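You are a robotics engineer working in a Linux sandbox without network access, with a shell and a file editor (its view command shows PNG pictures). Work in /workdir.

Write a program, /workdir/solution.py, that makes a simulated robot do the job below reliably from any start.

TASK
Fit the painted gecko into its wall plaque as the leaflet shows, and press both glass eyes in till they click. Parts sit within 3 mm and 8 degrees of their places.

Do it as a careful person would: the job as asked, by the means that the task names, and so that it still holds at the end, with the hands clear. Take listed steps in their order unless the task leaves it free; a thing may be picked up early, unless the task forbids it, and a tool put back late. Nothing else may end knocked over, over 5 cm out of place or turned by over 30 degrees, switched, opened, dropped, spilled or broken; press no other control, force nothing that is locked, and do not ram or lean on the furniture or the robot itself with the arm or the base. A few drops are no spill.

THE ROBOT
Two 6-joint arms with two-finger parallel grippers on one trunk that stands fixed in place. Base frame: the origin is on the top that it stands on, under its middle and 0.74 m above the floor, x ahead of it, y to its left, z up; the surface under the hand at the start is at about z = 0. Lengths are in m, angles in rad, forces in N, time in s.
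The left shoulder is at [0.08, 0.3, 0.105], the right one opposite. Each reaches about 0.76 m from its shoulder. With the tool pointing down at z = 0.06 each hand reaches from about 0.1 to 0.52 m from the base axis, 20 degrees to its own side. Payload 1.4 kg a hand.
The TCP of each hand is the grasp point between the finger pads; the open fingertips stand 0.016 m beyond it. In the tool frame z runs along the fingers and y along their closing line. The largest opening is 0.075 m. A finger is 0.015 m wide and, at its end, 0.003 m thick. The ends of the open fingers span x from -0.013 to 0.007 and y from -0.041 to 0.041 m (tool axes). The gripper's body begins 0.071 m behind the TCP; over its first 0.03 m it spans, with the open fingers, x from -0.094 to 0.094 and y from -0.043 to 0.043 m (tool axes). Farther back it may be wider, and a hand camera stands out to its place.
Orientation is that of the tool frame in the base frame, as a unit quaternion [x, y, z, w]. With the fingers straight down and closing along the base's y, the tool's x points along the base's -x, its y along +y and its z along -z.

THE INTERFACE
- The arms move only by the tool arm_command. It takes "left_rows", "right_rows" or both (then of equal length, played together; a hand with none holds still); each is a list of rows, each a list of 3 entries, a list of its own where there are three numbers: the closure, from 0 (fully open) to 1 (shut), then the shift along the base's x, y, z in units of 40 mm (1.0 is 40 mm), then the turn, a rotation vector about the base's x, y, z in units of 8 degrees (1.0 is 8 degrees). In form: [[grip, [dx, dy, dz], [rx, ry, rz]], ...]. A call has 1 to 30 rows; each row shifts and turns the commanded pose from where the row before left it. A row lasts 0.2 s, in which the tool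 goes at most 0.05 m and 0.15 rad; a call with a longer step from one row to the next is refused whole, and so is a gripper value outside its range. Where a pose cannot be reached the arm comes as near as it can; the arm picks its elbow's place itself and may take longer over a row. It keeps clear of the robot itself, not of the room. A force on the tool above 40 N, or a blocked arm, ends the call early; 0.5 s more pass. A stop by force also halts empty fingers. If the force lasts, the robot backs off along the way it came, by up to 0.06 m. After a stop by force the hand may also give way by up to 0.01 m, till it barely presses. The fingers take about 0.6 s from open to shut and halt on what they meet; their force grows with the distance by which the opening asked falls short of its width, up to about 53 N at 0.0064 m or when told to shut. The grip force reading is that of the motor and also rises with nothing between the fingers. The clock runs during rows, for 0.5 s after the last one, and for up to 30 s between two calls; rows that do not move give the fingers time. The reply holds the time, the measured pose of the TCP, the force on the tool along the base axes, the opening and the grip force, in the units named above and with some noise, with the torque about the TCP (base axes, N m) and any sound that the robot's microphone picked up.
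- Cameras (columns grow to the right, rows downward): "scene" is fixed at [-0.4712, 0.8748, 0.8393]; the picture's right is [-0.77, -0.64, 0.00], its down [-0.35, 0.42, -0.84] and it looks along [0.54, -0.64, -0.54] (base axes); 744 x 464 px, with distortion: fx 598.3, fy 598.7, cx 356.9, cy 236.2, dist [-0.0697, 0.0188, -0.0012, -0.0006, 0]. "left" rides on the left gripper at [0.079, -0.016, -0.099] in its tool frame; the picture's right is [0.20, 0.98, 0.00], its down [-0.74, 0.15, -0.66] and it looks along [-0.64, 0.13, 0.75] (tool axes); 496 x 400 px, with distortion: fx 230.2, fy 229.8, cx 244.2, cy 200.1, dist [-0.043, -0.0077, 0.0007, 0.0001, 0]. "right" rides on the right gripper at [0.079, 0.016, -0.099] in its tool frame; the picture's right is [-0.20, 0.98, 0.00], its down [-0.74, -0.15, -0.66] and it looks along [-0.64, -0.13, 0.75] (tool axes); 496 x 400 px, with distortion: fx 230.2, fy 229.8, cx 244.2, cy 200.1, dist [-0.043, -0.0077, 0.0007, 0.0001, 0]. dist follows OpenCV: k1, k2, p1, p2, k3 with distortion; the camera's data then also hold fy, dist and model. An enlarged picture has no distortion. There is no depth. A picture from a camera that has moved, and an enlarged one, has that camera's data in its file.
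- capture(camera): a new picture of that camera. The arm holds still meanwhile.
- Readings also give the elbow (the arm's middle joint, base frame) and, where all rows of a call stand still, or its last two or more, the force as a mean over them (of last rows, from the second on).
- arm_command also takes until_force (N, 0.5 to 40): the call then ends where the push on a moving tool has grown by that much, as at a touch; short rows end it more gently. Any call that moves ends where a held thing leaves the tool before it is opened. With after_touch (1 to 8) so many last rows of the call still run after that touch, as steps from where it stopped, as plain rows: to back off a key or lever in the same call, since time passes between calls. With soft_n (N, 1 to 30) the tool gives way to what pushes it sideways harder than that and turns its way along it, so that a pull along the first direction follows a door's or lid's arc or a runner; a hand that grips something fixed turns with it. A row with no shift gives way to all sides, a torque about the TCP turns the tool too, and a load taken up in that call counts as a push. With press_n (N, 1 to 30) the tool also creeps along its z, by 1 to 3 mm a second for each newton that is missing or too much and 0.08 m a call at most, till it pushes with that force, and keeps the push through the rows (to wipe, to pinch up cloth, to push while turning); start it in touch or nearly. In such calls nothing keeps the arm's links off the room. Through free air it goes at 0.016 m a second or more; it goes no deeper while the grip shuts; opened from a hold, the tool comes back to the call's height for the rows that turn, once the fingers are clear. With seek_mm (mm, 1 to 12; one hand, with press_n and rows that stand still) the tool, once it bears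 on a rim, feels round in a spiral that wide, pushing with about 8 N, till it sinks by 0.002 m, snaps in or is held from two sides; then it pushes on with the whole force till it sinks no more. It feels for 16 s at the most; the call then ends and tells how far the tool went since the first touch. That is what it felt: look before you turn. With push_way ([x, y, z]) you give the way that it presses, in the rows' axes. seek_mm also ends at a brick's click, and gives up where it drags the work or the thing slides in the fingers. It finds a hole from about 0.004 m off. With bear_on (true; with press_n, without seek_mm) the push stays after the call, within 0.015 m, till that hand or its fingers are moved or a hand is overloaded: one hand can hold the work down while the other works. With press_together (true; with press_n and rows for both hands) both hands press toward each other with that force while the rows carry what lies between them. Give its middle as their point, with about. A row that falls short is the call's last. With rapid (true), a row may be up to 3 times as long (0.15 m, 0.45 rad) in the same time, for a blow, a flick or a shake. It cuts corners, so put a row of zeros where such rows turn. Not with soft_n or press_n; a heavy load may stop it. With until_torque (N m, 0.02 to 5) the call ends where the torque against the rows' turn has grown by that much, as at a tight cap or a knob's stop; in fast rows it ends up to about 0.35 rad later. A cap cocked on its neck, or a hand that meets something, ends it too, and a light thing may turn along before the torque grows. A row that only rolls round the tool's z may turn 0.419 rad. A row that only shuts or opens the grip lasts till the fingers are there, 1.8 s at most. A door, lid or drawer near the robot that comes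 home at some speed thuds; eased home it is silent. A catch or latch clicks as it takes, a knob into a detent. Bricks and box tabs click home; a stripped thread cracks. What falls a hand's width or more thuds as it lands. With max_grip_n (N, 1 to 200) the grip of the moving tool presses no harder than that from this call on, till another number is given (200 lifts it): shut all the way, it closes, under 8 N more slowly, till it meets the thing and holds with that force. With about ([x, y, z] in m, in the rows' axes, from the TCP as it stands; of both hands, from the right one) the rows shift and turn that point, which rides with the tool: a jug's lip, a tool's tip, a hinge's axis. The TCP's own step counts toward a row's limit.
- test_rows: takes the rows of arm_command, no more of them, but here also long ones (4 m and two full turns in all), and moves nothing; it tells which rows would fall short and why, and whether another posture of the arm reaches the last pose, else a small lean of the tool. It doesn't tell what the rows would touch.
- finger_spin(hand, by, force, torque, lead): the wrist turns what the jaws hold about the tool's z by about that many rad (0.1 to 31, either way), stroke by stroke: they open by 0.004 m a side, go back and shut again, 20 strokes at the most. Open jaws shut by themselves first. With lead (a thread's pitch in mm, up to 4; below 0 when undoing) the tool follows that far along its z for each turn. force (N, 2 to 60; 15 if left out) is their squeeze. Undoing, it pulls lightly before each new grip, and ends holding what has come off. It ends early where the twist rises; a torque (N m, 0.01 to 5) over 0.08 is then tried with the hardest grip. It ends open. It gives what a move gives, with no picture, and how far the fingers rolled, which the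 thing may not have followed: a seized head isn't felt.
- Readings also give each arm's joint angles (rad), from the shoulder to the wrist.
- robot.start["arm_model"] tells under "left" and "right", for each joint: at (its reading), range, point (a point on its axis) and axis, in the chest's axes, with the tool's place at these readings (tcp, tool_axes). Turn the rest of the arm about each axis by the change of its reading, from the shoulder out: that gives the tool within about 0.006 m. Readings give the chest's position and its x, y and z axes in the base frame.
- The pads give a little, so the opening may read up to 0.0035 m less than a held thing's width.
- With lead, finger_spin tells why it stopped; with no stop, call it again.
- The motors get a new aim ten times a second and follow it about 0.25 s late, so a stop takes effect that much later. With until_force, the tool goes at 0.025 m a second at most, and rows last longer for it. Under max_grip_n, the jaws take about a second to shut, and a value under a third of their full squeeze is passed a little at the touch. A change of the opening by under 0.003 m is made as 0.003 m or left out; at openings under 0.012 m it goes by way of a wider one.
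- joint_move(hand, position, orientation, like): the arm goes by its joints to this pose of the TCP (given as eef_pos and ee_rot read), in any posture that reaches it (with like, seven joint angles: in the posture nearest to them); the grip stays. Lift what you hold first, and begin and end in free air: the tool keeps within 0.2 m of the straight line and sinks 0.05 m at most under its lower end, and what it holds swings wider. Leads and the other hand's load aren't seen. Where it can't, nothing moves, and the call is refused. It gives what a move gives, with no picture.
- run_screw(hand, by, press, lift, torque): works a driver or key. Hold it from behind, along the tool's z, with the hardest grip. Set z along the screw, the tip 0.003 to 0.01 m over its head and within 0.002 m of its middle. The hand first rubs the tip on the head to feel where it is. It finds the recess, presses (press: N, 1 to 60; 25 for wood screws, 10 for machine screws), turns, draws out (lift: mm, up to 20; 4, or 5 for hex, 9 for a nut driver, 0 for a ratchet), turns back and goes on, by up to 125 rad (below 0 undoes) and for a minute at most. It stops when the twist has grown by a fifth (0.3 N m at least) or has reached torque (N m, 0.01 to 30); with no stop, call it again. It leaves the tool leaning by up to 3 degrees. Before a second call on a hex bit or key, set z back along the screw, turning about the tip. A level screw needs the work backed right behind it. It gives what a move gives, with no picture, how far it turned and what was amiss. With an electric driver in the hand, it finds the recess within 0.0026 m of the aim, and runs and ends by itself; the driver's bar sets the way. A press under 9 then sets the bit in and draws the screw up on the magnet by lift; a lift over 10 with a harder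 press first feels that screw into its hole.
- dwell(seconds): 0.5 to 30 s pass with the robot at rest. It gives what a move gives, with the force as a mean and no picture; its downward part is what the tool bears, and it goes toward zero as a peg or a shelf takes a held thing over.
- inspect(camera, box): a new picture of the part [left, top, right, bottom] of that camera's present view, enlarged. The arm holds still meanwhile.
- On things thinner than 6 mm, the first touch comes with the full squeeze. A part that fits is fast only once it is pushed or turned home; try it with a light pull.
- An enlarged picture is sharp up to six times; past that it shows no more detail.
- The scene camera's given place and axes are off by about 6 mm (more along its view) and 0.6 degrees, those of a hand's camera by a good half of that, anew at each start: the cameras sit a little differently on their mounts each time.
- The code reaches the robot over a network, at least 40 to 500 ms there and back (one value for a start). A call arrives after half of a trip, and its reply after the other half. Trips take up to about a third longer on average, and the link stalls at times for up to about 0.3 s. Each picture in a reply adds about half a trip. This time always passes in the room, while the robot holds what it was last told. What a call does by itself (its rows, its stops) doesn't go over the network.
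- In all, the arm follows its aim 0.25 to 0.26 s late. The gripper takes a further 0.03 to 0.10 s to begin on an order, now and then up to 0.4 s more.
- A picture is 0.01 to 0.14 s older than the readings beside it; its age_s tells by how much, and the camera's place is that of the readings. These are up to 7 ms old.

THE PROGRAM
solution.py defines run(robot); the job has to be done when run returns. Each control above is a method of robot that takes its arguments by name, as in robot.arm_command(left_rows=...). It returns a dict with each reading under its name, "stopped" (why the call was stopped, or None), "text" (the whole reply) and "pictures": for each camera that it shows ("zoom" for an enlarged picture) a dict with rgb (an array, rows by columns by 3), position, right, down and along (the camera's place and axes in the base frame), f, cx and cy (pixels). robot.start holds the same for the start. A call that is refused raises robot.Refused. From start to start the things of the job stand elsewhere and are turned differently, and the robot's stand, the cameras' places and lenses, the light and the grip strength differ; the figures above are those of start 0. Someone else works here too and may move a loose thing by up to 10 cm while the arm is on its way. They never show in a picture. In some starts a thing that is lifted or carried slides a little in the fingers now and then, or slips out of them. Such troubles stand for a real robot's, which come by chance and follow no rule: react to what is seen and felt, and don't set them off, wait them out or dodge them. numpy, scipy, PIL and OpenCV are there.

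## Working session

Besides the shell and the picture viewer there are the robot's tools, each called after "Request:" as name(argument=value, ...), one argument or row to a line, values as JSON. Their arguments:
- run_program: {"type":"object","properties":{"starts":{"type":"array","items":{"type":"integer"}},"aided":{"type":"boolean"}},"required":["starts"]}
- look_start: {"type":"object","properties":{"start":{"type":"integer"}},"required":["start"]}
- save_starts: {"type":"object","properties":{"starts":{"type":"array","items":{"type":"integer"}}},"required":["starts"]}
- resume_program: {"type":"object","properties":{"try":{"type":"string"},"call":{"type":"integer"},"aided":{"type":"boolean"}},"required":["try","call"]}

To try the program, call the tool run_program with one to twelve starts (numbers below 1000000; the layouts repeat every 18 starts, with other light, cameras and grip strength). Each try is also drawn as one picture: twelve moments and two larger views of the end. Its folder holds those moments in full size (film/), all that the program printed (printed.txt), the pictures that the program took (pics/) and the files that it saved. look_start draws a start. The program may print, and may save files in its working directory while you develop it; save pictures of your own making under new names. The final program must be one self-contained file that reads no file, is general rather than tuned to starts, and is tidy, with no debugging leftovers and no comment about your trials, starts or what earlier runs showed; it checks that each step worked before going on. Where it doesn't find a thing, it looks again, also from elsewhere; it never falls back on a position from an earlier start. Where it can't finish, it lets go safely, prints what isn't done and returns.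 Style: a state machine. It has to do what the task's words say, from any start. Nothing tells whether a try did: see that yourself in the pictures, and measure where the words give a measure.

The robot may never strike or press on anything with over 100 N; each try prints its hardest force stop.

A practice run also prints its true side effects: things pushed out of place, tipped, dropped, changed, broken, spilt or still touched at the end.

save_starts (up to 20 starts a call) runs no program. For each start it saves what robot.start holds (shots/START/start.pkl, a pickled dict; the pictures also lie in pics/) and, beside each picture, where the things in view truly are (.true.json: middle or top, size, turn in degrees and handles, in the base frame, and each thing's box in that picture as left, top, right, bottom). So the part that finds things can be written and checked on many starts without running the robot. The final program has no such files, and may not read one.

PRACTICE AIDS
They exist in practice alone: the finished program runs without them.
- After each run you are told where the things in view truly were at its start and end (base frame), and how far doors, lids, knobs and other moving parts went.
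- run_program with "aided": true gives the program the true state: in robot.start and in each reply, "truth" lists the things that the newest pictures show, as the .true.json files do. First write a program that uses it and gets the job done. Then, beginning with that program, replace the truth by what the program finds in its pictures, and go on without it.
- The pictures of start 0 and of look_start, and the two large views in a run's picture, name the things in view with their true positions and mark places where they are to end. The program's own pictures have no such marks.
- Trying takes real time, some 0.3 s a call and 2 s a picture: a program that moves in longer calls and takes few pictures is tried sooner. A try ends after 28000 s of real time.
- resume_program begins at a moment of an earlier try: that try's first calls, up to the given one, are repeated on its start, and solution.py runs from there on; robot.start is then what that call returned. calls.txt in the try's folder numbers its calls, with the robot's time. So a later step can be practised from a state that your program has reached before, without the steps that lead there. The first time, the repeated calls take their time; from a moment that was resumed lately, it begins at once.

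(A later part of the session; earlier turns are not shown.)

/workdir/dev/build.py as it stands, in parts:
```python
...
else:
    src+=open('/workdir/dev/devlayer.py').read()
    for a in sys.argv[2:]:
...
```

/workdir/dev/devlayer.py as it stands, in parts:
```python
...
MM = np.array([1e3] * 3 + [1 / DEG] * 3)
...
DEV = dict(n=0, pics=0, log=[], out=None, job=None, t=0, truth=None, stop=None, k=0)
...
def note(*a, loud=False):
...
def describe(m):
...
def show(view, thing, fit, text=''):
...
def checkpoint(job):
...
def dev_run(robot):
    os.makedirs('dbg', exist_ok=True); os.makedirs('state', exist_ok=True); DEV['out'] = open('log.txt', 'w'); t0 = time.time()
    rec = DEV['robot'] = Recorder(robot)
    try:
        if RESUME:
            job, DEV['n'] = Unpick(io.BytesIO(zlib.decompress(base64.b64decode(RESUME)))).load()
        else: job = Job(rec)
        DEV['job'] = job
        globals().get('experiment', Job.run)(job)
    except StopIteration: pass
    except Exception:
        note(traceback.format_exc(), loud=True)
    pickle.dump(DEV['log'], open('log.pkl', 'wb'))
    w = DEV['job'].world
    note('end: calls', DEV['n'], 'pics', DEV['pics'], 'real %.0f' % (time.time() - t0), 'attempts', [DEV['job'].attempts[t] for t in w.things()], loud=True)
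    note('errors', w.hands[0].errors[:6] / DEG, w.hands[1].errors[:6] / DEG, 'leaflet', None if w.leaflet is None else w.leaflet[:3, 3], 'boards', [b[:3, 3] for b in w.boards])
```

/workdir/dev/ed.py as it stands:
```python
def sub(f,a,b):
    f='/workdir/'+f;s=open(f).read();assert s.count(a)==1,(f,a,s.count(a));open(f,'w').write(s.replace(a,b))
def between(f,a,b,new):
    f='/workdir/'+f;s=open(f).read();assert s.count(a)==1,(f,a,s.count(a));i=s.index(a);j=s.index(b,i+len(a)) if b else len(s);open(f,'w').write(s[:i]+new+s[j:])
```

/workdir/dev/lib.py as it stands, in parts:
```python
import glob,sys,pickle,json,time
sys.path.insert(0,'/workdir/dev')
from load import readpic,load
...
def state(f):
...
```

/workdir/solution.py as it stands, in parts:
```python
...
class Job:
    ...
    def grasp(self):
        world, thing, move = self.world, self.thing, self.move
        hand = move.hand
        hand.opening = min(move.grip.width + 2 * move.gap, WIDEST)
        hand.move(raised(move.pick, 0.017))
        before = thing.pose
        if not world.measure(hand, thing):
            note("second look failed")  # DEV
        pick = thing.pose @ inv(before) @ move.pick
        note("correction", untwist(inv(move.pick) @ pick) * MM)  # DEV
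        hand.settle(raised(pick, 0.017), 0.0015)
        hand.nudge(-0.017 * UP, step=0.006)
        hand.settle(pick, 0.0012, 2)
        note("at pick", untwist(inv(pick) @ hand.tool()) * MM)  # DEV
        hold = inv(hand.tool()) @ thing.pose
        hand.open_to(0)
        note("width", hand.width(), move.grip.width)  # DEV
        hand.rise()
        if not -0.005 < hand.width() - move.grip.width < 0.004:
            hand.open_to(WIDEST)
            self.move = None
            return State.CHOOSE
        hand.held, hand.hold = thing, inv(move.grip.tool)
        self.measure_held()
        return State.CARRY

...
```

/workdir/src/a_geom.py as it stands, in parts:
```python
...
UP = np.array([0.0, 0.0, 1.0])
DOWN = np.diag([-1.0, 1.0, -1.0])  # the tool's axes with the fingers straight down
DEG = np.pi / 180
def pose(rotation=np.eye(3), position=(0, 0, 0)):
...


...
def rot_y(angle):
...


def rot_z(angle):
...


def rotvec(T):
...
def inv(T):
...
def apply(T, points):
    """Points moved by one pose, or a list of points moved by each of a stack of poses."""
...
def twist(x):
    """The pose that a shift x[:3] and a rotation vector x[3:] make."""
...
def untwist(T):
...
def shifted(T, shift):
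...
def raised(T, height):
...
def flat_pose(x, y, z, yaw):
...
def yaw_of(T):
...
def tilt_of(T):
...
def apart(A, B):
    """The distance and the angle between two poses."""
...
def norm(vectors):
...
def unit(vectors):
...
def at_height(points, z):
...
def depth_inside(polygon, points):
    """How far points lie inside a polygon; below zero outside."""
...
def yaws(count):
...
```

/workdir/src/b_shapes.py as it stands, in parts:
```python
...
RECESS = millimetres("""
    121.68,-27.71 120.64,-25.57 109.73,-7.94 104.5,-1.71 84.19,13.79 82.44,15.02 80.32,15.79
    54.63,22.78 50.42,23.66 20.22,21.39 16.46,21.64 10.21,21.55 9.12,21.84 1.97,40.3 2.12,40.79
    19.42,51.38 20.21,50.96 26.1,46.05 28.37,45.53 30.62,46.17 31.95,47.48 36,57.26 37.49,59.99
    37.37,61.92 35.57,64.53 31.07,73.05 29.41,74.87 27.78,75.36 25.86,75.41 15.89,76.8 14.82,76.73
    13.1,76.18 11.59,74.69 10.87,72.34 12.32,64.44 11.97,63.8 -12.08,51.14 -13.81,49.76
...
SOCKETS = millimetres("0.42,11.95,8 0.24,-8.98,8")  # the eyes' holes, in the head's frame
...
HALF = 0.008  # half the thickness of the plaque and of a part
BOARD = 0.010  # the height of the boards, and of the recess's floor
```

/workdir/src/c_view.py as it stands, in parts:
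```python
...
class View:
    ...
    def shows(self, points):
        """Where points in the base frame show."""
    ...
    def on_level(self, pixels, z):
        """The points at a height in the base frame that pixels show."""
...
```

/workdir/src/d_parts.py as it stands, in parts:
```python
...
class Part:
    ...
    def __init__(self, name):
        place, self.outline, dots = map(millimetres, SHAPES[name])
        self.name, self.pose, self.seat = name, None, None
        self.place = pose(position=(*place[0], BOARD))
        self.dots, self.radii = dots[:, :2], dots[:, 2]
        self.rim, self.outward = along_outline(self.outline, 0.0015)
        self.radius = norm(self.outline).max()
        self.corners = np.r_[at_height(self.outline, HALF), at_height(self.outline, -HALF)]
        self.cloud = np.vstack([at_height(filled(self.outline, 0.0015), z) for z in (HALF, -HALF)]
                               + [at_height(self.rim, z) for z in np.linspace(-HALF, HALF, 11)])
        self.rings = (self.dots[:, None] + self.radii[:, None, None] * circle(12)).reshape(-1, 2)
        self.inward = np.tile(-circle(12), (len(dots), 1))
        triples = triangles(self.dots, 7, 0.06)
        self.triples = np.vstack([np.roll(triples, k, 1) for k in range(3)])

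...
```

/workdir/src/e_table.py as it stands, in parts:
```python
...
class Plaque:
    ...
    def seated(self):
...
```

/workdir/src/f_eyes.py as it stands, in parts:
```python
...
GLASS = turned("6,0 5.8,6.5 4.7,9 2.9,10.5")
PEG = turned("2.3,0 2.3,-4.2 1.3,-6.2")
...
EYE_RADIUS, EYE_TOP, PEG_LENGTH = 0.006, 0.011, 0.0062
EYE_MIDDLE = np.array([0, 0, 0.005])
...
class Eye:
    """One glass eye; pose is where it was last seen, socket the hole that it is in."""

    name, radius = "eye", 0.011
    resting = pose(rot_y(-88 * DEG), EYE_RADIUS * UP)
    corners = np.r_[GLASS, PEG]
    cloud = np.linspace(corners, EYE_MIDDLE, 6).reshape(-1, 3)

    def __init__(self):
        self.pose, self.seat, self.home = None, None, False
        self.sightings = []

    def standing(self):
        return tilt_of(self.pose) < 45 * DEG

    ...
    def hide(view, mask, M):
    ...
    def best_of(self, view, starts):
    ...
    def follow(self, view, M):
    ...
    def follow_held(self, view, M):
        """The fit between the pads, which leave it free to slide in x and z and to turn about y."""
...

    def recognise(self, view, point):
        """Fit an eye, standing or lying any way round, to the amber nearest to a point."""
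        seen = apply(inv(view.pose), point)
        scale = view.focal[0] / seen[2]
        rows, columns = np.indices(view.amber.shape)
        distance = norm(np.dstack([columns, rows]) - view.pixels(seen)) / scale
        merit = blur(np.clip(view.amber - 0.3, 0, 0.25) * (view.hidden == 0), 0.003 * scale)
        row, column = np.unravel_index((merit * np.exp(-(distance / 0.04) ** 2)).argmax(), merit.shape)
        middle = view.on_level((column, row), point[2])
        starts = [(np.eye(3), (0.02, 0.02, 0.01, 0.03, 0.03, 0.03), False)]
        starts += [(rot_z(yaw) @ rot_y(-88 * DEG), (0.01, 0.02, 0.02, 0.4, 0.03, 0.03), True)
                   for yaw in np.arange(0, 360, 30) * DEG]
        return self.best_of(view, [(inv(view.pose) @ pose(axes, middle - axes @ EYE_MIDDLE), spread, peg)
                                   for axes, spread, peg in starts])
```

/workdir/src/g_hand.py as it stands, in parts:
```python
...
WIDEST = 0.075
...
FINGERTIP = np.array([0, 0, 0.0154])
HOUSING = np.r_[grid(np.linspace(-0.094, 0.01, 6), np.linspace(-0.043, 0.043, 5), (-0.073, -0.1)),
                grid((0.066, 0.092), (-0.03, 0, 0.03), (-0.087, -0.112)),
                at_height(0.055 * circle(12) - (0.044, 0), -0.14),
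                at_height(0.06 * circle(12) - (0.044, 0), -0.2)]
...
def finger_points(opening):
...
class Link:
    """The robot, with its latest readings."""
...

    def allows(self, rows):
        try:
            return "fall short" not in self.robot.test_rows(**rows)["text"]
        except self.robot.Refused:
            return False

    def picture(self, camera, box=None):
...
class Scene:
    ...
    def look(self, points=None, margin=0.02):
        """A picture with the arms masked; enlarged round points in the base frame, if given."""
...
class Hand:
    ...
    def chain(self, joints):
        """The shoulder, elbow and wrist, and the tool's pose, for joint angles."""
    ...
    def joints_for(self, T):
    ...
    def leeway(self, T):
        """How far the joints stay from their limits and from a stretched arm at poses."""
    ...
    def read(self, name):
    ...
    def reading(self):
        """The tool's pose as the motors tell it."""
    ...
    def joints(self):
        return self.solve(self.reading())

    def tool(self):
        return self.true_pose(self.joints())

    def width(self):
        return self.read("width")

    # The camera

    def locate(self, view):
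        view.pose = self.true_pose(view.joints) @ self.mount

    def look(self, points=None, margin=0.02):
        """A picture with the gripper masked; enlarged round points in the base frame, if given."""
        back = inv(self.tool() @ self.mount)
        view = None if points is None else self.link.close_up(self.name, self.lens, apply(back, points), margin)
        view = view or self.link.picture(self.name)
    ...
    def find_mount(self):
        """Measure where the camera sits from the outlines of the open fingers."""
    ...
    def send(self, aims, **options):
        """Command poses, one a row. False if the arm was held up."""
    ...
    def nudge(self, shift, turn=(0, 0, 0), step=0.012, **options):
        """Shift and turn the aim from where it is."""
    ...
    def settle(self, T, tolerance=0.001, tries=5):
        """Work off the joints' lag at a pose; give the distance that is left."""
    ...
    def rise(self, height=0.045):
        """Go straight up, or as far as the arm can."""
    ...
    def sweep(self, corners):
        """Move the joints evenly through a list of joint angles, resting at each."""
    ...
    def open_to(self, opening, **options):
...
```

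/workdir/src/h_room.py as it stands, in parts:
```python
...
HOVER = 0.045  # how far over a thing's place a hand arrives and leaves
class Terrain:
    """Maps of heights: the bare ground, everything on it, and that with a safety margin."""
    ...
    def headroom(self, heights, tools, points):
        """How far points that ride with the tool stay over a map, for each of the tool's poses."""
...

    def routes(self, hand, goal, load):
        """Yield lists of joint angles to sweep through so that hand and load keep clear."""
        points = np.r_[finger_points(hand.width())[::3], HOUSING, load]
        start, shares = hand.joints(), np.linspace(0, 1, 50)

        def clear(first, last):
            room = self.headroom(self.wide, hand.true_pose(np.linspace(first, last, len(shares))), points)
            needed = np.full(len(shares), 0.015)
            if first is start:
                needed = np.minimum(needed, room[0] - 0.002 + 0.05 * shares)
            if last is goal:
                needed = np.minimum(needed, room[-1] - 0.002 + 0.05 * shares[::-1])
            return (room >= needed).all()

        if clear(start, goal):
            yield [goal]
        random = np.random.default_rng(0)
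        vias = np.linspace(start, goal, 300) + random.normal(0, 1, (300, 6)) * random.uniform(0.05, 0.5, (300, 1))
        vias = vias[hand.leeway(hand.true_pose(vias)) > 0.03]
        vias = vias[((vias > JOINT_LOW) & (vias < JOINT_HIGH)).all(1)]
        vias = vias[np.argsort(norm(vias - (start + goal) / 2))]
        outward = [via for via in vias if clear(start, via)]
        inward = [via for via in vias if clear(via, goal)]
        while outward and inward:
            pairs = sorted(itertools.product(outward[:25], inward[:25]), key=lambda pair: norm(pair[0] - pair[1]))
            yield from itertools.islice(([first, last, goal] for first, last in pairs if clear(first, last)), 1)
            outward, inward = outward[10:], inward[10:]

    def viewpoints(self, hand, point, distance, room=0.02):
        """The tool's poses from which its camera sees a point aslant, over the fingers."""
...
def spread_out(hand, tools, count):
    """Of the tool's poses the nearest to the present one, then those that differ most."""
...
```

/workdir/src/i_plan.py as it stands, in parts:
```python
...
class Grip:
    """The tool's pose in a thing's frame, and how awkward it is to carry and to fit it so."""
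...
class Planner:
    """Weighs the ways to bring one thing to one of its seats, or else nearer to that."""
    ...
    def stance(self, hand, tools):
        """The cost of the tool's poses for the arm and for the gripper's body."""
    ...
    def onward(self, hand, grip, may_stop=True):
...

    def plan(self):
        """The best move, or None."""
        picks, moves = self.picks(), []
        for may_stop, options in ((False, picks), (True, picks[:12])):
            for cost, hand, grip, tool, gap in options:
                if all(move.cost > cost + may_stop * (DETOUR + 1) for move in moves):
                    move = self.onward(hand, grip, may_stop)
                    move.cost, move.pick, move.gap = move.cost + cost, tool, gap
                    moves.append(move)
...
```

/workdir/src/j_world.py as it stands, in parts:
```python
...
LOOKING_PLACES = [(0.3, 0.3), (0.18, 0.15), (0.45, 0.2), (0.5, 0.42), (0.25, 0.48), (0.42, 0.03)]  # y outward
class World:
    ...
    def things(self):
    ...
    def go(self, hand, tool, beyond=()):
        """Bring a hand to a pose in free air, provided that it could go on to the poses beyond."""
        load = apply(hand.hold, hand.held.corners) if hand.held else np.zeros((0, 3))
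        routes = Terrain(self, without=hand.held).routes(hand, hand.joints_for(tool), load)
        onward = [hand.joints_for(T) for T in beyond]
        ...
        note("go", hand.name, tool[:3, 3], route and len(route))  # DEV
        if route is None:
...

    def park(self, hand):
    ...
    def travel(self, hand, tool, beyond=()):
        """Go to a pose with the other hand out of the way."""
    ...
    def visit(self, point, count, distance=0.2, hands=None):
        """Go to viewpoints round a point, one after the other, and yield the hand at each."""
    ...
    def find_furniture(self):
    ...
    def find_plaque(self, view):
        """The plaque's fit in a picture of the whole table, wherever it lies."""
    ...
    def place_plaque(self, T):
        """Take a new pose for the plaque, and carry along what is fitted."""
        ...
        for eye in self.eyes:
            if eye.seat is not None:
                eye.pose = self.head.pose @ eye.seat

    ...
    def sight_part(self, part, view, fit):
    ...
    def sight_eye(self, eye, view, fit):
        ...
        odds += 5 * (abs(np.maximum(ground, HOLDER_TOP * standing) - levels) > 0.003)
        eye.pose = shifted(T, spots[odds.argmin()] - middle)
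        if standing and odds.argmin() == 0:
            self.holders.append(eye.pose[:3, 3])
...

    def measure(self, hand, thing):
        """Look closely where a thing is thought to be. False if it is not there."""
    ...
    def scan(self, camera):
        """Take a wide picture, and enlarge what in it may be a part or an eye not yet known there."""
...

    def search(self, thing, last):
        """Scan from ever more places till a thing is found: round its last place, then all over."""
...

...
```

```bash
cd /workdir; cat > /tmp/e3.py <<'E'
import sys;sys.path.insert(0,'/workdir/dev')
from ed import *
W='src/j_world.py'
between(W,"    def search(self, thing, last):",None,'''    def outlooks(self, last):
        """Yield cameras at ever more places: round a thing's last place, then all over the table."""
        if last is not None:
            yield from self.visit(last, 2, 0.24)
        for hand in self.hands:
            self.park(hand)
        yield self.scene
        for point in list(self.suspects):
            yield from self.visit(point, 4)
        for count in (1, 3):
            for (x, y), hand in itertools.product(LOOKING_PLACES, self.hands):
                yield from self.visit(np.array([x, y * hand.side, 0]), count, 0.26, [hand])

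    def search(self, thing):
        """Scan till a thing that is not where it was thought to be is found."""
        last = None if thing.pose is None else thing.pose[:3, 3] * (1, 1, 0)
        thing.pose = thing.seat = None
        for camera in self.outlooks(last):
            self.scan(camera)
            if thing.pose is not None:
                return True
        return False

    def search_plaque(self):
        for camera in self.outlooks(None if self.plaque.pose is None else self.plaque.pose[:3, 3]):
            view = camera.look()
            fit = self.find_plaque(view)
            show(view, self.plaque, fit)  # DEV
            if fit:
                T = view.pose @ fit.M
                self.place_plaque(pose(T[:3, :3], view.on_level(view.shows(T[:3, 3]), HALF)))
                return True
        return False

    def measure_plaque(self, hand, view):
        """The plaque's pose as a hand's enlarged picture shows it, or else as a wide one does."""
        fit = self.plaque.follow(view, inv(view.pose) @ self.plaque.pose)
        show(view, self.plaque, fit)  # DEV
        if fit is None:
            view = hand.look()
            fit = self.find_plaque(view)
            show(view, self.plaque, fit)  # DEV
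        if fit is None:
            return None
        self.place_plaque(view.pose @ fit.M)
        return view.pose @ fit.M

    def measure_held(self, hand, margin):
        """Take a picture round what a hand holds, and measure in it how that lies in the fingers."""
        view = self.look(hand, apply(hand.tool() @ hand.hold, hand.held.corners), margin)
        fit = hand.held.follow_held(view, inv(hand.mount) @ hand.hold)
        show(view, hand.held, fit)  # DEV
        if fit:
            note("hold change", untwist(inv(hand.hold) @ hand.mount @ fit.M) * MM)  # DEV
            hand.hold = hand.mount @ fit.M
        hand.held.pose = hand.tool() @ hand.hold
        hand.held.hide(view, view.hidden, inv(hand.mount) @ hand.hold)
        return view

    def check_part(self, hand, part):
        """Measure whether a part lies in its place. False if the picture does not tell."""
        view = self.look(hand, apply(part.pose, part.corners), 0.035, at=part)
        fit = part.follow(view, inv(view.pose) @ part.pose)
        if fit is None:
            show(view, part, fit)  # DEV
            return False
        part.seat = None
        self.sight_part(part, view, fit)
        if apart(part.pose, self.plaque.pose @ part.place)[0] > 0.03:
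            return True
        part.hide(view, view.others, fit.M)
        plaque = self.measure_plaque(hand, view)
        if plaque is None:
            return False
        seat = inv(plaque) @ view.pose @ fit.M
        offset = inv(part.place) @ seat
        note("SEAT", part.name, untwist(offset) * MM)  # DEV
        if norm(offset[:2, 3]) < 0.002 and apply(offset, at_height(part.outline, 0))[:, 2].max() < 0.0025:
            part.seat = flat_pose(*seat[:2, 3], BOARD, yaw_of(seat))
            self.place_plaque(plaque)
        return True

    def check_eye(self, hand, eye):
        """Measure how deep an eye is in its socket. False if the picture does not show it there."""
        view = self.look(hand, apply(eye.pose, eye.corners), 0.03, at=eye)
        bare = view.hidden.copy()
        eye.hide(view, view.hidden, inv(view.pose) @ eye.pose)
        head = self.head.follow(view, inv(view.pose) @ self.head.pose)
        show(view, self.head, head)  # DEV
        if head is None:
            return False
        view.hidden = bare
        socket = head.M @ pose(position=(*eye.seat[:2, 3], HALF))
        fit = eye.follow_seated(view, socket)
        show(view, eye, fit)  # DEV
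        if fit is None:
            return False
        offset = inv(socket) @ fit.M
        note("EYE", untwist(offset) * MM, fit.counts, fit.shares)  # DEV
        eye.seat[2, 3], eye.home = HALF + offset[2, 3], offset[2, 3] < 0.0008
        eye.pose = self.head.pose @ eye.seat
        return True

    def check(self, thing, hand):
        """Measure how a thing sits, from where a hand is or else from other sides."""
        check = self.check_eye if thing in self.eyes else self.check_part
        return next((hand for hand in itertools.chain([hand], self.visit(thing.pose[:3, 3], 3, 0.18))
                     if check(hand, thing)), None)

    def in_the_way(self, thing):
        """Whether a loose thing lies on the plaque's recess."""
        return thing.pose is not None and thing.seat is None and (
            depth_inside(RECESS, apply(inv(self.plaque.pose) @ thing.pose, thing.corners)[:, :2]).max() > -0.006)

    def free_sockets(self):
        taken = [eye.seat[:2, 3] for eye in self.eyes if eye.seat is not None]
        return np.array([socket for socket in SOCKETS if all(norm(socket[:2] - spot) > 0.005 for spot in taken)])
''')
sub(W,"            if eye.seat is not None:\n                eye.pose","            if eye.seat is not None and self.head.seat is not None:\n                eye.pose")
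sub('src/f_eyes.py','''    def recognise(self, view, point):''','''    def follow_seated(self, view, socket):
        """The fit with the peg in a socket, at any depth."""
        spread = (0.0003, 0.0003, 0.005, 0.05, 0.05, 0.001)
        return self.best_of(view, [(socket @ pose(position=z * UP), spread, False) for z in (0, 0.002, 0.004)])

    def recognise(self, view, point):''')
sub('src/f_eyes.py',"pose is where it was last seen, socket the hole that it is in.","pose is where it was last seen, seat where it stands in the head.")
sub('src/g_hand.py','''    # The camera
''','''    def empty(self):
        return self.width() < 0.004

    def load(self):
        return apply(self.hold, self.held.corners) if self.held else np.zeros((0, 3))

    # The camera
''')
sub(W,'''        load = apply(hand.hold, hand.held.corners) if hand.held else np.zeros((0, 3))
''','')
sub(W,"hand.joints_for(tool), load)","hand.joints_for(tool))")
sub('src/h_room.py',"def routes(self, hand, goal, load):","def routes(self, hand, goal):")
sub('src/h_room.py',"HOUSING, load]","HOUSING, hand.load()]")
sub('src/i_plan.py','''    def plan(self):''','''    def pressing(self):
        """The hand and the tool's pose for pushing on a seated eye with the shut fingertips."""
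        axes = DOWN @ rot_y(np.array([5, -7]) * DEG)
        tips = pose(axes, EYE_TOP * UP - axes @ FINGERTIP)
        tools = (self.thing.pose @ yaws(24)[:, None] @ tips).reshape(-1, 4, 4)
        costs = np.array([self.stance(hand, tools) + np.tile([0, 0.5], 24)
                          + 0.1 * np.nan_to_num(norm(hand.joints_for(tools) - hand.joints()))
                          for hand in self.world.hands])
        which, best = np.unravel_index(costs.argmin(), costs.shape)
        return self.world.hands[which], tools[best]

    def plan(self):''')
E
python3 /tmp/e3.py
cat > src/k_job.py <<'E'


# --------------------------------------------------------------------------------------
# The job
# --------------------------------------------------------------------------------------

ENTRY = 0.006  # how far a part goes into the recess, and a peg into its hole
PATIENCE = 14  # attempts at one thing


class State(Enum):
    PREPARE = auto()
    CALIBRATE = auto()
    SURVEY = auto()
    CHOOSE = auto()
    SEARCH = auto()
    APPROACH = auto()
    GRASP = auto()
    CARRY = auto()
    ALIGN = auto()
    INSERT = auto()
    REGAIN = auto()
    SET_DOWN = auto()
    RELEASE = auto()
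    CHECK = auto()
    PRESS = auto()
    VERIFY = auto()
    GIVE_UP = auto()
    DONE = auto()


class Job:
    """Each state is a method that does one step, checks it and gives the next state."""

    def __init__(self, robot):
        self.world = World(Link(robot))
        self.state = State.PREPARE
        self.thing, self.hand, self.move = None, None, None
        self.clearing = False  # whether the thing is only being taken out of another's way
        self.place = None  # where the thing is to go, in the plaque's frame
        self.target = None  # that place as the last picture showed it
        self.attempts = Counter()

    def run(self):
        while self.state is not State.DONE:
            checkpoint(self)  # DEV
            self.state = getattr(self, self.state.name.lower())()

    def weary(self):
        """Count an attempt at the thing, and tell whether it is one too many."""
        self.attempts[self.thing] += 1
        return self.attempts[self.thing] > PATIENCE

    def planner(self):
        world, thing = self.world, self.thing
        if self.clearing:
            seats = np.zeros((0, 4, 4))
        elif thing in world.eyes:
            seats = world.head.pose @ pose(position=world.free_sockets())[:, None] @ yaws(36)
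        else:
            seats = world.plaque.pose @ thing.place
        return Planner(world, thing, seats.reshape(-1, 4, 4))

    # Getting to know the table

    def prepare(self):
        """Measure the cameras' mounts, move the arms out of the view and find the plaque."""
        world = self.world
        world.overviews.append(world.scene.look())
        for hand in world.hands:
            hand.find_mount()
            hand.sweep([hand.joints_for(hand.parking)])
        world.overviews.append(world.scene.look())
        world.find_furniture()
        return State.CALIBRATE if world.search_plaque() else State.GIVE_UP

    def calibrate(self):
        """Look at the plaque from many sides to learn where the hands truly are."""
        world, sightings = self.world, []
        first = world.plaque.pose
        for hand in world.hands[::-1]:
            tools = spread_out(hand, Terrain(world).viewpoints(hand, first[:3, 3], 0.25, 0.035), 6)
            for tool in sorted(tools, key=lambda tool: hand.side * hand.joints_for(tool)[5]):
                if world.travel(hand, tool):
                    view = hand.look()
                    world.overviews.append(view)
                    fit = world.find_plaque(view)
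                    show(view, world.plaque, fit)  # DEV
                    if fit:
                        sightings.append((view, fit.M))
                        world.calibrate(sightings)
        world.scene.pose = world.plaque.pose @ inv(first) @ world.scene.pose
        world.find_furniture()
        return State.SURVEY

    def survey(self):
        """Find the parts and the eyes, each hand on its own side."""
        world = self.world
        for hand in world.hands:
            for x, y in LOOKING_PLACES[:2]:
                for _ in world.visit(np.array([x, y * hand.side, 0]), 1, 0.27, [hand]):
                    world.overviews.append(world.scan(hand))
        world.find_furniture()
        for thing in world.things():
            if thing.pose is None:
                world.search(thing)
        report(world)  # DEV
        return State.CHOOSE

    def choose(self):
        """Take the next thing in the leaflet's order, or first one that lies in its way."""
        world = self.world
        parts = [part for part in world.parts if part.seat is None]
        eyes = sorted((eye for eye in world.eyes if not eye.home),
                      key=lambda eye: (eye.seat is None, eye.pose is None or eye.standing()))
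        if not parts + eyes:
            return State.VERIFY
        obstacles = [thing for thing in (parts + eyes)[1:] if parts and world.in_the_way(thing)]
        self.thing, self.clearing = (obstacles + parts + eyes)[0], bool(obstacles)
        if self.weary():
            return State.GIVE_UP
        if self.thing.pose is None:
            return State.SEARCH
        return State.APPROACH if self.thing.seat is None else State.PRESS

    def search(self):
        return State.CHOOSE if self.world.search(self.thing) else State.GIVE_UP

    # Taking a thing

    def approach(self):
        """Plan, go near and look; plan anew until the hand is where the plan wants it."""
        world, looks, self.hand = self.world, 0, None
        for _ in range(40):
            move = self.move = self.planner().plan()
            note("plan", self.thing.name, move and describe(move))  # DEV
            if move is None or looks > 4:
                break
            hover = shifted(move.pick, HOVER * UP + 0.025 * move.pick[:3, 0] * (1, 1, 0))
            if move.hand.leeway(hover) < 0.03:
                hover = raised(move.pick, HOVER)
            if self.hand is move.hand and np.less(apart(move.hand.tool(), hover), (0.02, 0.15)).all():
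                return State.GRASP
            move.hand.opening = WIDEST
            if world.travel(move.hand, hover, [move.pick]):
                self.hand, looks = move.hand, looks + 1
                if not world.measure(self.hand, self.thing):
                    break
        return State.SEARCH

    def grasp(self):
        """Look once more from close by, come down and shut the fingers."""
        world, thing, hand, move = self.world, self.thing, self.hand, self.move
        hand.opening = min(move.grip.width + 2 * move.gap, WIDEST)
        before = thing.pose
        arrived = hand.move(raised(move.pick, 0.02))
        if not world.measure(hand, thing):
            note("second look failed")  # DEV
        pick = thing.carried(move.pick, before)
        note("correction", untwist(inv(move.pick) @ pick) * MM)  # DEV
        if apart(pick, move.pick)[0] > 0.008 or apart(pick, move.pick)[1] > 0.2:
            hand.rise()
            return State.CHOOSE
        if arrived:
            hand.settle(raised(pick, 0.02), 0.0012)
            arrived = hand.nudge(-0.02 * UP, step=0.006) and hand.settle(pick, 0.0012, 3) < 0.005
        note("at pick", (hand.tool() - pick)[:3, 3] * 1e3, untwist(inv(pick) @ hand.tool()) * MM)  # DEV
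        if arrived:
            hand.hold = thing.centred(inv(hand.tool()) @ thing.carried(move.pick, before) @ inv(move.grip.tool), move.grip)
            hand.open_to(0)
            note("width", hand.width(), move.grip.width)  # DEV
            if -0.0055 < hand.width() - move.grip.width < 0.003:
                hand.held = thing
                hand.rise()
                world.measure_held(hand, 0.02)
                return State.CARRY
            hand.open_to(max(hand.width(), move.grip.width) + 2 * move.gap)
        world.setbacks.append((hand, pick, 2))
        hand.rise()
        return State.CHOOSE

    def carry(self):
        """Bring the thing over its place or, if this grip cannot fit it, over a free spot."""
        hand = self.hand
        for _ in range(8):
            if hand.empty():
                return State.REGAIN
            grip = Grip(inv(hand.hold), self.move.grip.width, 0, self.move.grip.fitting_cost)
            move = self.move = self.planner().onward(hand, grip)
            note("onward", describe(move))  # DEV
            if not np.isfinite(move.cost):
                break
            tool = move.goal @ grip.tool
            if self.world.travel(hand, raised(tool, 0.03), [tool]):
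                self.place = inv(self.world.plaque.pose) @ move.goal
                return State.ALIGN if move.final else State.SET_DOWN
        self.move.final = False
        return State.SET_DOWN

    # Fitting it

    def offset(self):
        """The held thing's pose in the frame of its place, from one picture. None if either has strayed."""
        world, hand = self.world, self.hand
        if hand.empty():
            return None
        plaque = world.measure_plaque(hand, world.measure_held(hand, 0.035))
        if plaque is None:
            return None
        self.target = plaque @ self.place
        offset = inv(self.target) @ self.thing.pose
        note("offset", untwist(offset) * MM, "F", hand.read("force"), "lag", (hand.aim - hand.reading())[:3, 3] * 1e3)  # DEV
        slipped = apart(inv(hand.hold), self.move.grip.tool)[1] > 8 * DEG
        return None if slipped or apart(self.target, self.move.goal)[0] > 0.012 else offset

    def correction(self, point):
        """The tool's shift and turn that set the held thing straight at a point over its place."""
        tool, goal = self.hand.tool(), self.target @ pose(position=point) @ inv(self.hand.hold)
        return goal[:3, 3] - tool[:3, 3], rotvec(goal @ inv(tool))

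    def aside(self):
        """The way, in the plaque's frame, that leads off a part's fitted neighbours."""
        part, way = self.thing, np.zeros(3)
        for other in self.world.plaque.seated() if part in self.world.parts else ():
            gaps, _ = KDTree(apply(other.seat, at_height(other.rim, 0))[:, :2]).query(part.rim + part.place[:2, 3])
            way[:2] -= part.outward[gaps < 0.003].sum(0)
        return unit(way)

    def align(self):
        """Come down a little beside the neighbours, then move in just above the rim."""
        aside = 0.003 * self.aside()
        for point in (aside + 0.019 * UP, aside + 0.009 * UP, 0.009 * UP):
            if self.offset() is None or not self.hand.nudge(*self.correction(point), step=0.004):
                return State.REGAIN
        return State.INSERT

    def insert(self):
        """Tap and correct till the thing has gone in all round, then lower it."""
        hand, offset = self.hand, self.offset()
        for tap in range(14):
            if offset is None or offset[2, 3] > 0.013:
                return State.REGAIN
            height = offset[2, 3]
            if apply(offset, self.thing.sole)[:, 2].max() < ENTRY - 0.0013:
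                hand.nudge(-(height + 0.001) * UP, step=0.003)
                break
            shift, turn = self.correction(height * UP)
            sink = height - 0.002 if tap == 0 else 0.001 * (abs(height - ENTRY) > 0.0007)
            gain = 1.0 if tap < 2 else 0.6
            if not hand.tap(gain * shift - sink * UP, gain * turn, 0.0015 * self.target[:3, :3] @ self.aside()):
                return State.REGAIN
            offset = self.offset()
        note("TAPS", self.thing.name, tap, loud=True)  # DEV
        return State.RELEASE

    def regain(self):
        """Back off after the thing has slipped or fallen, or the plaque has moved."""
        world, hand = self.world, self.hand
        note("REGAIN", self.thing.name, hand.width(), loud=True)  # DEV
        hand.rise(0.03)
        if hand.empty():
            self.thing.pose, hand.held = hand.tool() @ hand.hold, None
            hand.open_to(WIDEST)
            return State.SEARCH
        if self.weary():
            return State.GIVE_UP
        if world.measure_plaque(hand, world.measure_held(hand, 0.05)) is None and not world.search_plaque():
            return State.GIVE_UP
        return State.CARRY

    def lower(self, hand):
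        """Bring what a hand holds straight down onto what is under it."""
        terrain = Terrain(self.world, without=hand.held)
        points = np.r_[hand.load(), finger_points(hand.width()), HOUSING]
        landing = raised(hand.tool(), -terrain.headroom(terrain.exact, hand.tool(), points) - 0.0015)
        if hand.nudge(landing[:3, 3] - hand.tool()[:3, 3], step=0.006):
            hand.settle(landing, 0.002, 2)

    def set_down(self):
        if self.hand.empty():
            return State.REGAIN
        self.world.measure_held(self.hand, 0.02)
        self.hand.nudge(np.zeros(3), swing_level(self.thing.pose, self.move.goal))
        self.lower(self.hand)
        return State.RELEASE

    def let_go(self, hand):
        hand.held.pose, hand.held = hand.tool() @ hand.hold, None
        hand.open_to(hand.width() + 0.009)
        hand.nudge(-0.012 * hand.tool()[:3, 2], step=0.006)
        hand.rise(0.035)
        hand.open_to(WIDEST)

    def release(self):
        world, thing = self.world, self.thing
        self.let_go(self.hand)
        if thing in world.eyes:
            thing.sightings = []
            if self.move.final:
                thing.seat = raised(inv(world.head.seat) @ self.place, 0.002)
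                thing.pose = world.head.pose @ thing.seat
        return State.CHECK

    def check(self):
        """See where the thing has come to rest."""
        world = self.world
        found = world.check(self.thing, self.hand) if self.move.final else world.measure(self.hand, self.thing)
        if self.thing.seat is not None:
            world.setbacks = []
        return State.CHOOSE if found else State.SEARCH

    def press(self):
        """Push a seated eye home with the shut fingertips."""
        world, eye = self.world, self.thing
        hand, tool = self.planner().pressing()
        hand.opening = 0
        if not world.travel(hand, raised(tool, 0.02), [tool]):
            return State.CHOOSE
        tool = inv(world.plaque.pose) @ tool
        for height in (0.008, 0.003):
            plaque = world.measure_plaque(hand, world.look(hand, apply(eye.pose, eye.corners), 0.045))
            if plaque is None or apart(plaque @ tool, hand.tool())[0] > 0.03:
                hand.rise()
                return State.CHOOSE if world.search_plaque() else State.GIVE_UP
            note("press offset", (hand.tool() - plaque @ tool)[:3, 3] * 1e3)  # DEV
            hand.nudge((raised(plaque @ tool, height) - hand.tool())[:3, 3], step=0.004)
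        before = hand.tool()  # DEV
        hand.nudge(-0.005 * UP, step=0.002)
        note("touch", (hand.tool() - before)[:3, 3] * 1e3, hand.read("force"))  # DEV
        for force in (8, 16, 24, 30):
            hand.send([hand.aim] * 6, press_n=force, push_way=[0, 0, -1])
            note("pressed", force, (hand.tool() - before)[:3, 3] * 1e3, hand.read("force"), hand.link.readings["text"][:300].replace("\n", " | "))  # DEV
            if hand.link.clicked():
                break
        hand.rise()
        hand.open_to(WIDEST)
        self.hand, self.move.final = hand, True
        return State.CHECK

    # Ending

    def verify(self):
        """Measure every thing once more, then take the hands away."""
        world = self.world
        hand = next(world.visit(world.plaque.pose[:3, 3], 1, 0.22), self.hand)
        for thing in world.things():
            hand = world.check(thing, hand)
            if hand is None:
                self.thing = thing
                return State.SEARCH
        if any(part.seat is None for part in world.parts) or not all(eye.home for eye in world.eyes):
            return State.CHOOSE
        for hand in world.hands:
            world.park(hand)
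        print("The gecko is in its plaque and both eyes are pressed home.")
        return State.DONE

    def give_up(self):
        world = self.world
        for hand in world.hands:
            if hand.held:
                self.lower(hand)
                self.let_go(hand)
            world.park(hand)
        undone = [part.name for part in world.parts if part.seat is None]
        undone += [eye.name for eye in world.eyes if not eye.home]
        print("Stopped. Not fitted:", ", ".join(undone))
        return State.DONE


def run(robot):
    return dev_run(robot)  # DEV
    Job(robot).run()
E
```

```text
(no output)
```

```bash
cd /workdir; cat > /tmp/e4.py <<'E'
import sys;sys.path.insert(0,'/workdir/dev')
from ed import *
K='src/k_job.py'
sub(K,"pick = thing.carried(move.pick, before)","pick = thing.pose @ inv(before) @ move.pick")
sub(K,"            hand.hold = thing.centred(inv(hand.tool()) @ thing.carried(move.pick, before) @ inv(move.grip.tool), move.grip)\n","            miss = untwist(inv(hand.tool()) @ pick) * (1, 0, 1, 0, 1, 0)  # the pads take out the rest\n            hand.hold = twist(miss) @ inv(move.grip.tool)\n")
sub(K,"swing_level(self.thing.pose, self.move.goal)","rotvec(self.move.goal @ inv(self.thing.pose))")
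sub(K,"        self.move.final = False\n        return State.SET_DOWN","        self.move.goal, self.move.final = hand.tool() @ hand.hold, False\n        return State.SET_DOWN")
sub('src/d_parts.py',"        self.corners = np.r_[","        self.sole = at_height(self.outline, 0)\n        self.corners = np.r_[")
sub('src/j_world.py',"apply(offset, at_height(part.outline, 0))","apply(offset, part.sole)")
sub('src/f_eyes.py',"    corners = np.r_[GLASS, PEG]\n","    corners, sole = np.r_[GLASS, PEG], np.zeros((1, 3))\n")
sub('src/g_hand.py',"    def allows(self, rows):",'''    def clicked(self):
        return "click" in self.readings["text"]

    def allows(self, rows):''')
sub('src/j_world.py',"        eye.pose = shifted(T, spots[odds.argmin()] - middle)\n","        axes = np.eye(3) if standing else rot_z(np.arctan2(-T[1, 2], -T[0, 2])) @ Eye.resting[:3, :3]\n        eye.pose = pose(axes, spots[odds.argmin()] - axes @ EYE_MIDDLE)\n")
s=open('dev/devlayer.py').read()
s+='''def report(w):
    T = DEV['robot'].start.get('truth')
    note('furniture', None if w.leaflet is None else w.leaflet[:3, 3], [np.r_[b[:2, 3] * 1e3, yaw_of(b) / DEG] for b in w.boards], 'plaque', w.plaque.pose[:3, 3], yaw_of(w.plaque.pose) / DEG)
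    for t in w.things(): note('  known', t.name, None if t.pose is None else t.pose[:3, 3], None if t.pose is None else round(tilt_of(t.pose) / DEG))
'''
s=s.replace("w.hands[0].errors[:6] / DEG, w.hands[1].errors[:6] / DEG","*[h.errors[k:k+6] * (MM if k else 1 / DEG) for h in w.hands for k in (0, 6, 12)]")
open('dev/devlayer.py','w').write(s)
E
python3 /tmp/e4.py
cat > dev/x_eyes.py <<'E'
def experiment(job):
    w=job.world;choose=Job.choose
    def only(self):
        keep=w.parts;w.parts=[w.head]
        try: return choose(self)
        finally: w.parts=keep
    Job.choose=only
    DEV['stop']=lambda job: job.state is State.VERIFY or DEV['n']>420
    job.run()
E
python3 dev/build.py dev dev/x_eyes.py; python3 dev/t_plan.py 0 8
```

```text
2325 lines 114797 bytes
0 1.2s body: ls(0.36,0.44) c2.8 lean0 gap7 > lF c0.4 lean-12 gap7 | head: lF c1.8 lean24 gap7 | tt: rF c0.4 lean-12 gap7 | cc: lF c0.7 lean-24 gap7 | lf: lF c0.4 lean-12 gap7 | rf: rF c2.3 lean-24 gap7 | lh: rF c0.4 lean0 gap7 | rh: lF c0.7 lean-24 gap7 | eye: ls(0.28,0.40) c2.7 lean0 gap7 > lF c0.6 lean37 gap7 | eye: lF c0.4 lean-12 gap7
8 1.0s body: lF c0.4 lean-12 gap7 | head: lF c1.4 lean-36 gap7 | tt: lF c1.6 lean0 gap7 | cc: lF c0.4 lean-12 gap7 | lf: lF c0.4 lean0 gap7 | rf: rF c1.1 lean-24 gap7 | lh: rF c0.4 lean-12 gap7 | rh: lF c0.4 lean-12 gap7 | eye: ls(0.26,0.28) c11.8 lean0 gap2 > lF c0.5 lean40 gap7 | eye: lF c0.4 lean-12 gap7
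```

Request:
run_program(
  starts=[1,6],
  aided=true,
)

```text
start 1: the program ran to its end; ended at 383 s after 321 calls; force stops 0; side effects: none; picture: runs/011_start1/film.png
truly, at the start (base frame, m): gecko plaque middle [0.32, 0.0, 0.008], turned -90.0 degrees; gecko body middle [0.305, 0.388, 0.018], turned 85.0 degrees; gecko head middle [0.175, -0.194, 0.016], turned -43.0 degrees; thick tail piece middle [0.174, -0.418, 0.008], turned -8.0 degrees; curled tail piece middle [0.162, 0.198, 0.014], turned 155.0 degrees; right front leg middle [0.358, -0.377, 0.018], turned -157.0 degrees; left front leg middle [0.335, 0.254, 0.018], turned -105.0 degrees; right hind leg middle [0.2, 0.305, 0.018], turned -136.0 degrees; left hind leg middle [0.303, -0.256, 0.018], turned -60.0 degrees; glass eye middle [0.41, 0.275, 0.021], turned -90.0 degrees; glass eye middle [0.189, 0.43, 0.006], turned -39.0 degrees; left gecko board middle [0.31, 0.295, 0.009], turned -90.0 degrees; right gecko board middle [0.31, -0.295, 0.005], turned -90.0 degrees; gecko leaflet middle [0.572, -0.023, 0.133], turned -91.0 degrees
truly, at the end (base frame, m): gecko plaque middle [0.32, 0.0, 0.008], turned -90.0 degrees; gecko body middle [0.305, 0.388, 0.018], turned 85.0 degrees; gecko head middle [0.326, 0.11, 0.018], turned -91.0 degrees; thick tail piece middle [0.174, -0.418, 0.008], turned -8.0 degrees; curled tail piece middle [0.162, 0.198, 0.014], turned 155.0 degrees; right front leg middle [0.358, -0.377, 0.018], turned -157.0 degrees; left front leg middle [0.336, 0.254, 0.018], turned -105.0 degrees; right hind leg middle [0.2, 0.305, 0.018], turned -136.0 degrees; left hind leg middle [0.303, -0.256, 0.018], turned -60.0 degrees; glass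 eye middle [0.41, 0.275, 0.021], turned -90.0 degrees; glass eye middle [0.338, 0.109, 0.029], turned 83.0 degrees; left gecko board middle [0.31, 0.295, 0.009], turned -90.0 degrees; right gecko board middle [0.31, -0.295, 0.005], turned -90.0 degrees
99 t103 TAPS head 2
173 t203 REGAIN eye 0.0109
180 t209 REGAIN eye 0.0109
258 t301 TAPS eye 9
Stopped. Not fitted: body, thick tail, curled tail, left front leg, right front leg, left hind leg, right hind leg, eye, eye
321 t383 end: calls 321 pics 102 real 415 attempts [0 1 0 0 0 0 0 0 0 15]

start 6: the program ran to its end; ended at 561 s after 434 calls; force stops 0; side effects: none; picture: runs/011_start6/film.png
truly, at the start (base frame, m): gecko plaque middle [0.355, 0.042, 0.008], turned -96.0 degrees; gecko body middle [0.187, 0.193, 0.008], turned 84.0 degrees; gecko head middle [0.384, -0.392, 0.008], turned 95.0 degrees; thick tail piece middle [0.241, -0.309, 0.018], turned 135.0 degrees; curled tail piece middle [0.272, 0.342, 0.018], turned 3.0 degrees; right front leg middle [0.465, -0.38, 0.008], turned -55.0 degrees; left front leg middle [0.385, 0.304, 0.018], turned -105.0 degrees; right hind leg middle [0.368, 0.471, 0.013], turned 156.0 degrees; left hind leg middle [0.353, -0.206, 0.018], turned -60.0 degrees; glass eye middle [0.46, 0.325, 0.021], turned -90.0 degrees; glass eye middle [0.277, 0.442, 0.016], turned -13.0 degrees; left gecko board middle [0.36, 0.345, 0.009], turned -90.0 degrees; right gecko board middle [0.36, -0.245, 0.005], turned -90.0 degrees; gecko leaflet middle [0.616, 0.054, 0.133], turned -90.0 degrees
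truly, at the end (base frame, m): gecko plaque middle [0.355, 0.042, 0.008], turned -96.0 degrees; gecko body middle [0.187, 0.193, 0.008], turned 84.0 degrees; gecko head middle [0.374, 0.152, 0.018], turned -96.0 degrees; thick tail piece middle [0.241, -0.309, 0.018], turned 135.0 degrees; curled tail piece middle [0.272, 0.342, 0.018], turned 3.0 degrees; right front leg middle [0.465, -0.38, 0.008], turned -55.0 degrees; left front leg middle [0.385, 0.304, 0.018], turned -105.0 degrees; right hind leg middle [0.368, 0.471, 0.013], turned 156.0 degrees; left hind leg middle [0.353, -0.206, 0.018], turned -60.0 degrees; glass eye middle [0.46, 0.325, 0.021], turned -90.0 degrees; glass eye middle [0.35, 0.233, 0.007], turned -25.0 degrees; left gecko board middle [0.36, 0.345, 0.009], turned -90.0 degrees; gecko leaflet middle [0.616, 0.054, 0.133], turned -90.0 degrees; right gecko board middle [0.36, -0.245, 0.005], turned -90.0 degrees
145 t184 REGAIN head 0.0384
185 t242 TAPS head 1
238 t323 TAPS eye 13
434 t561 end: calls 434 pics 170 real 590 attempts [0 3 0 0 0 0 0 0 11 0]
```

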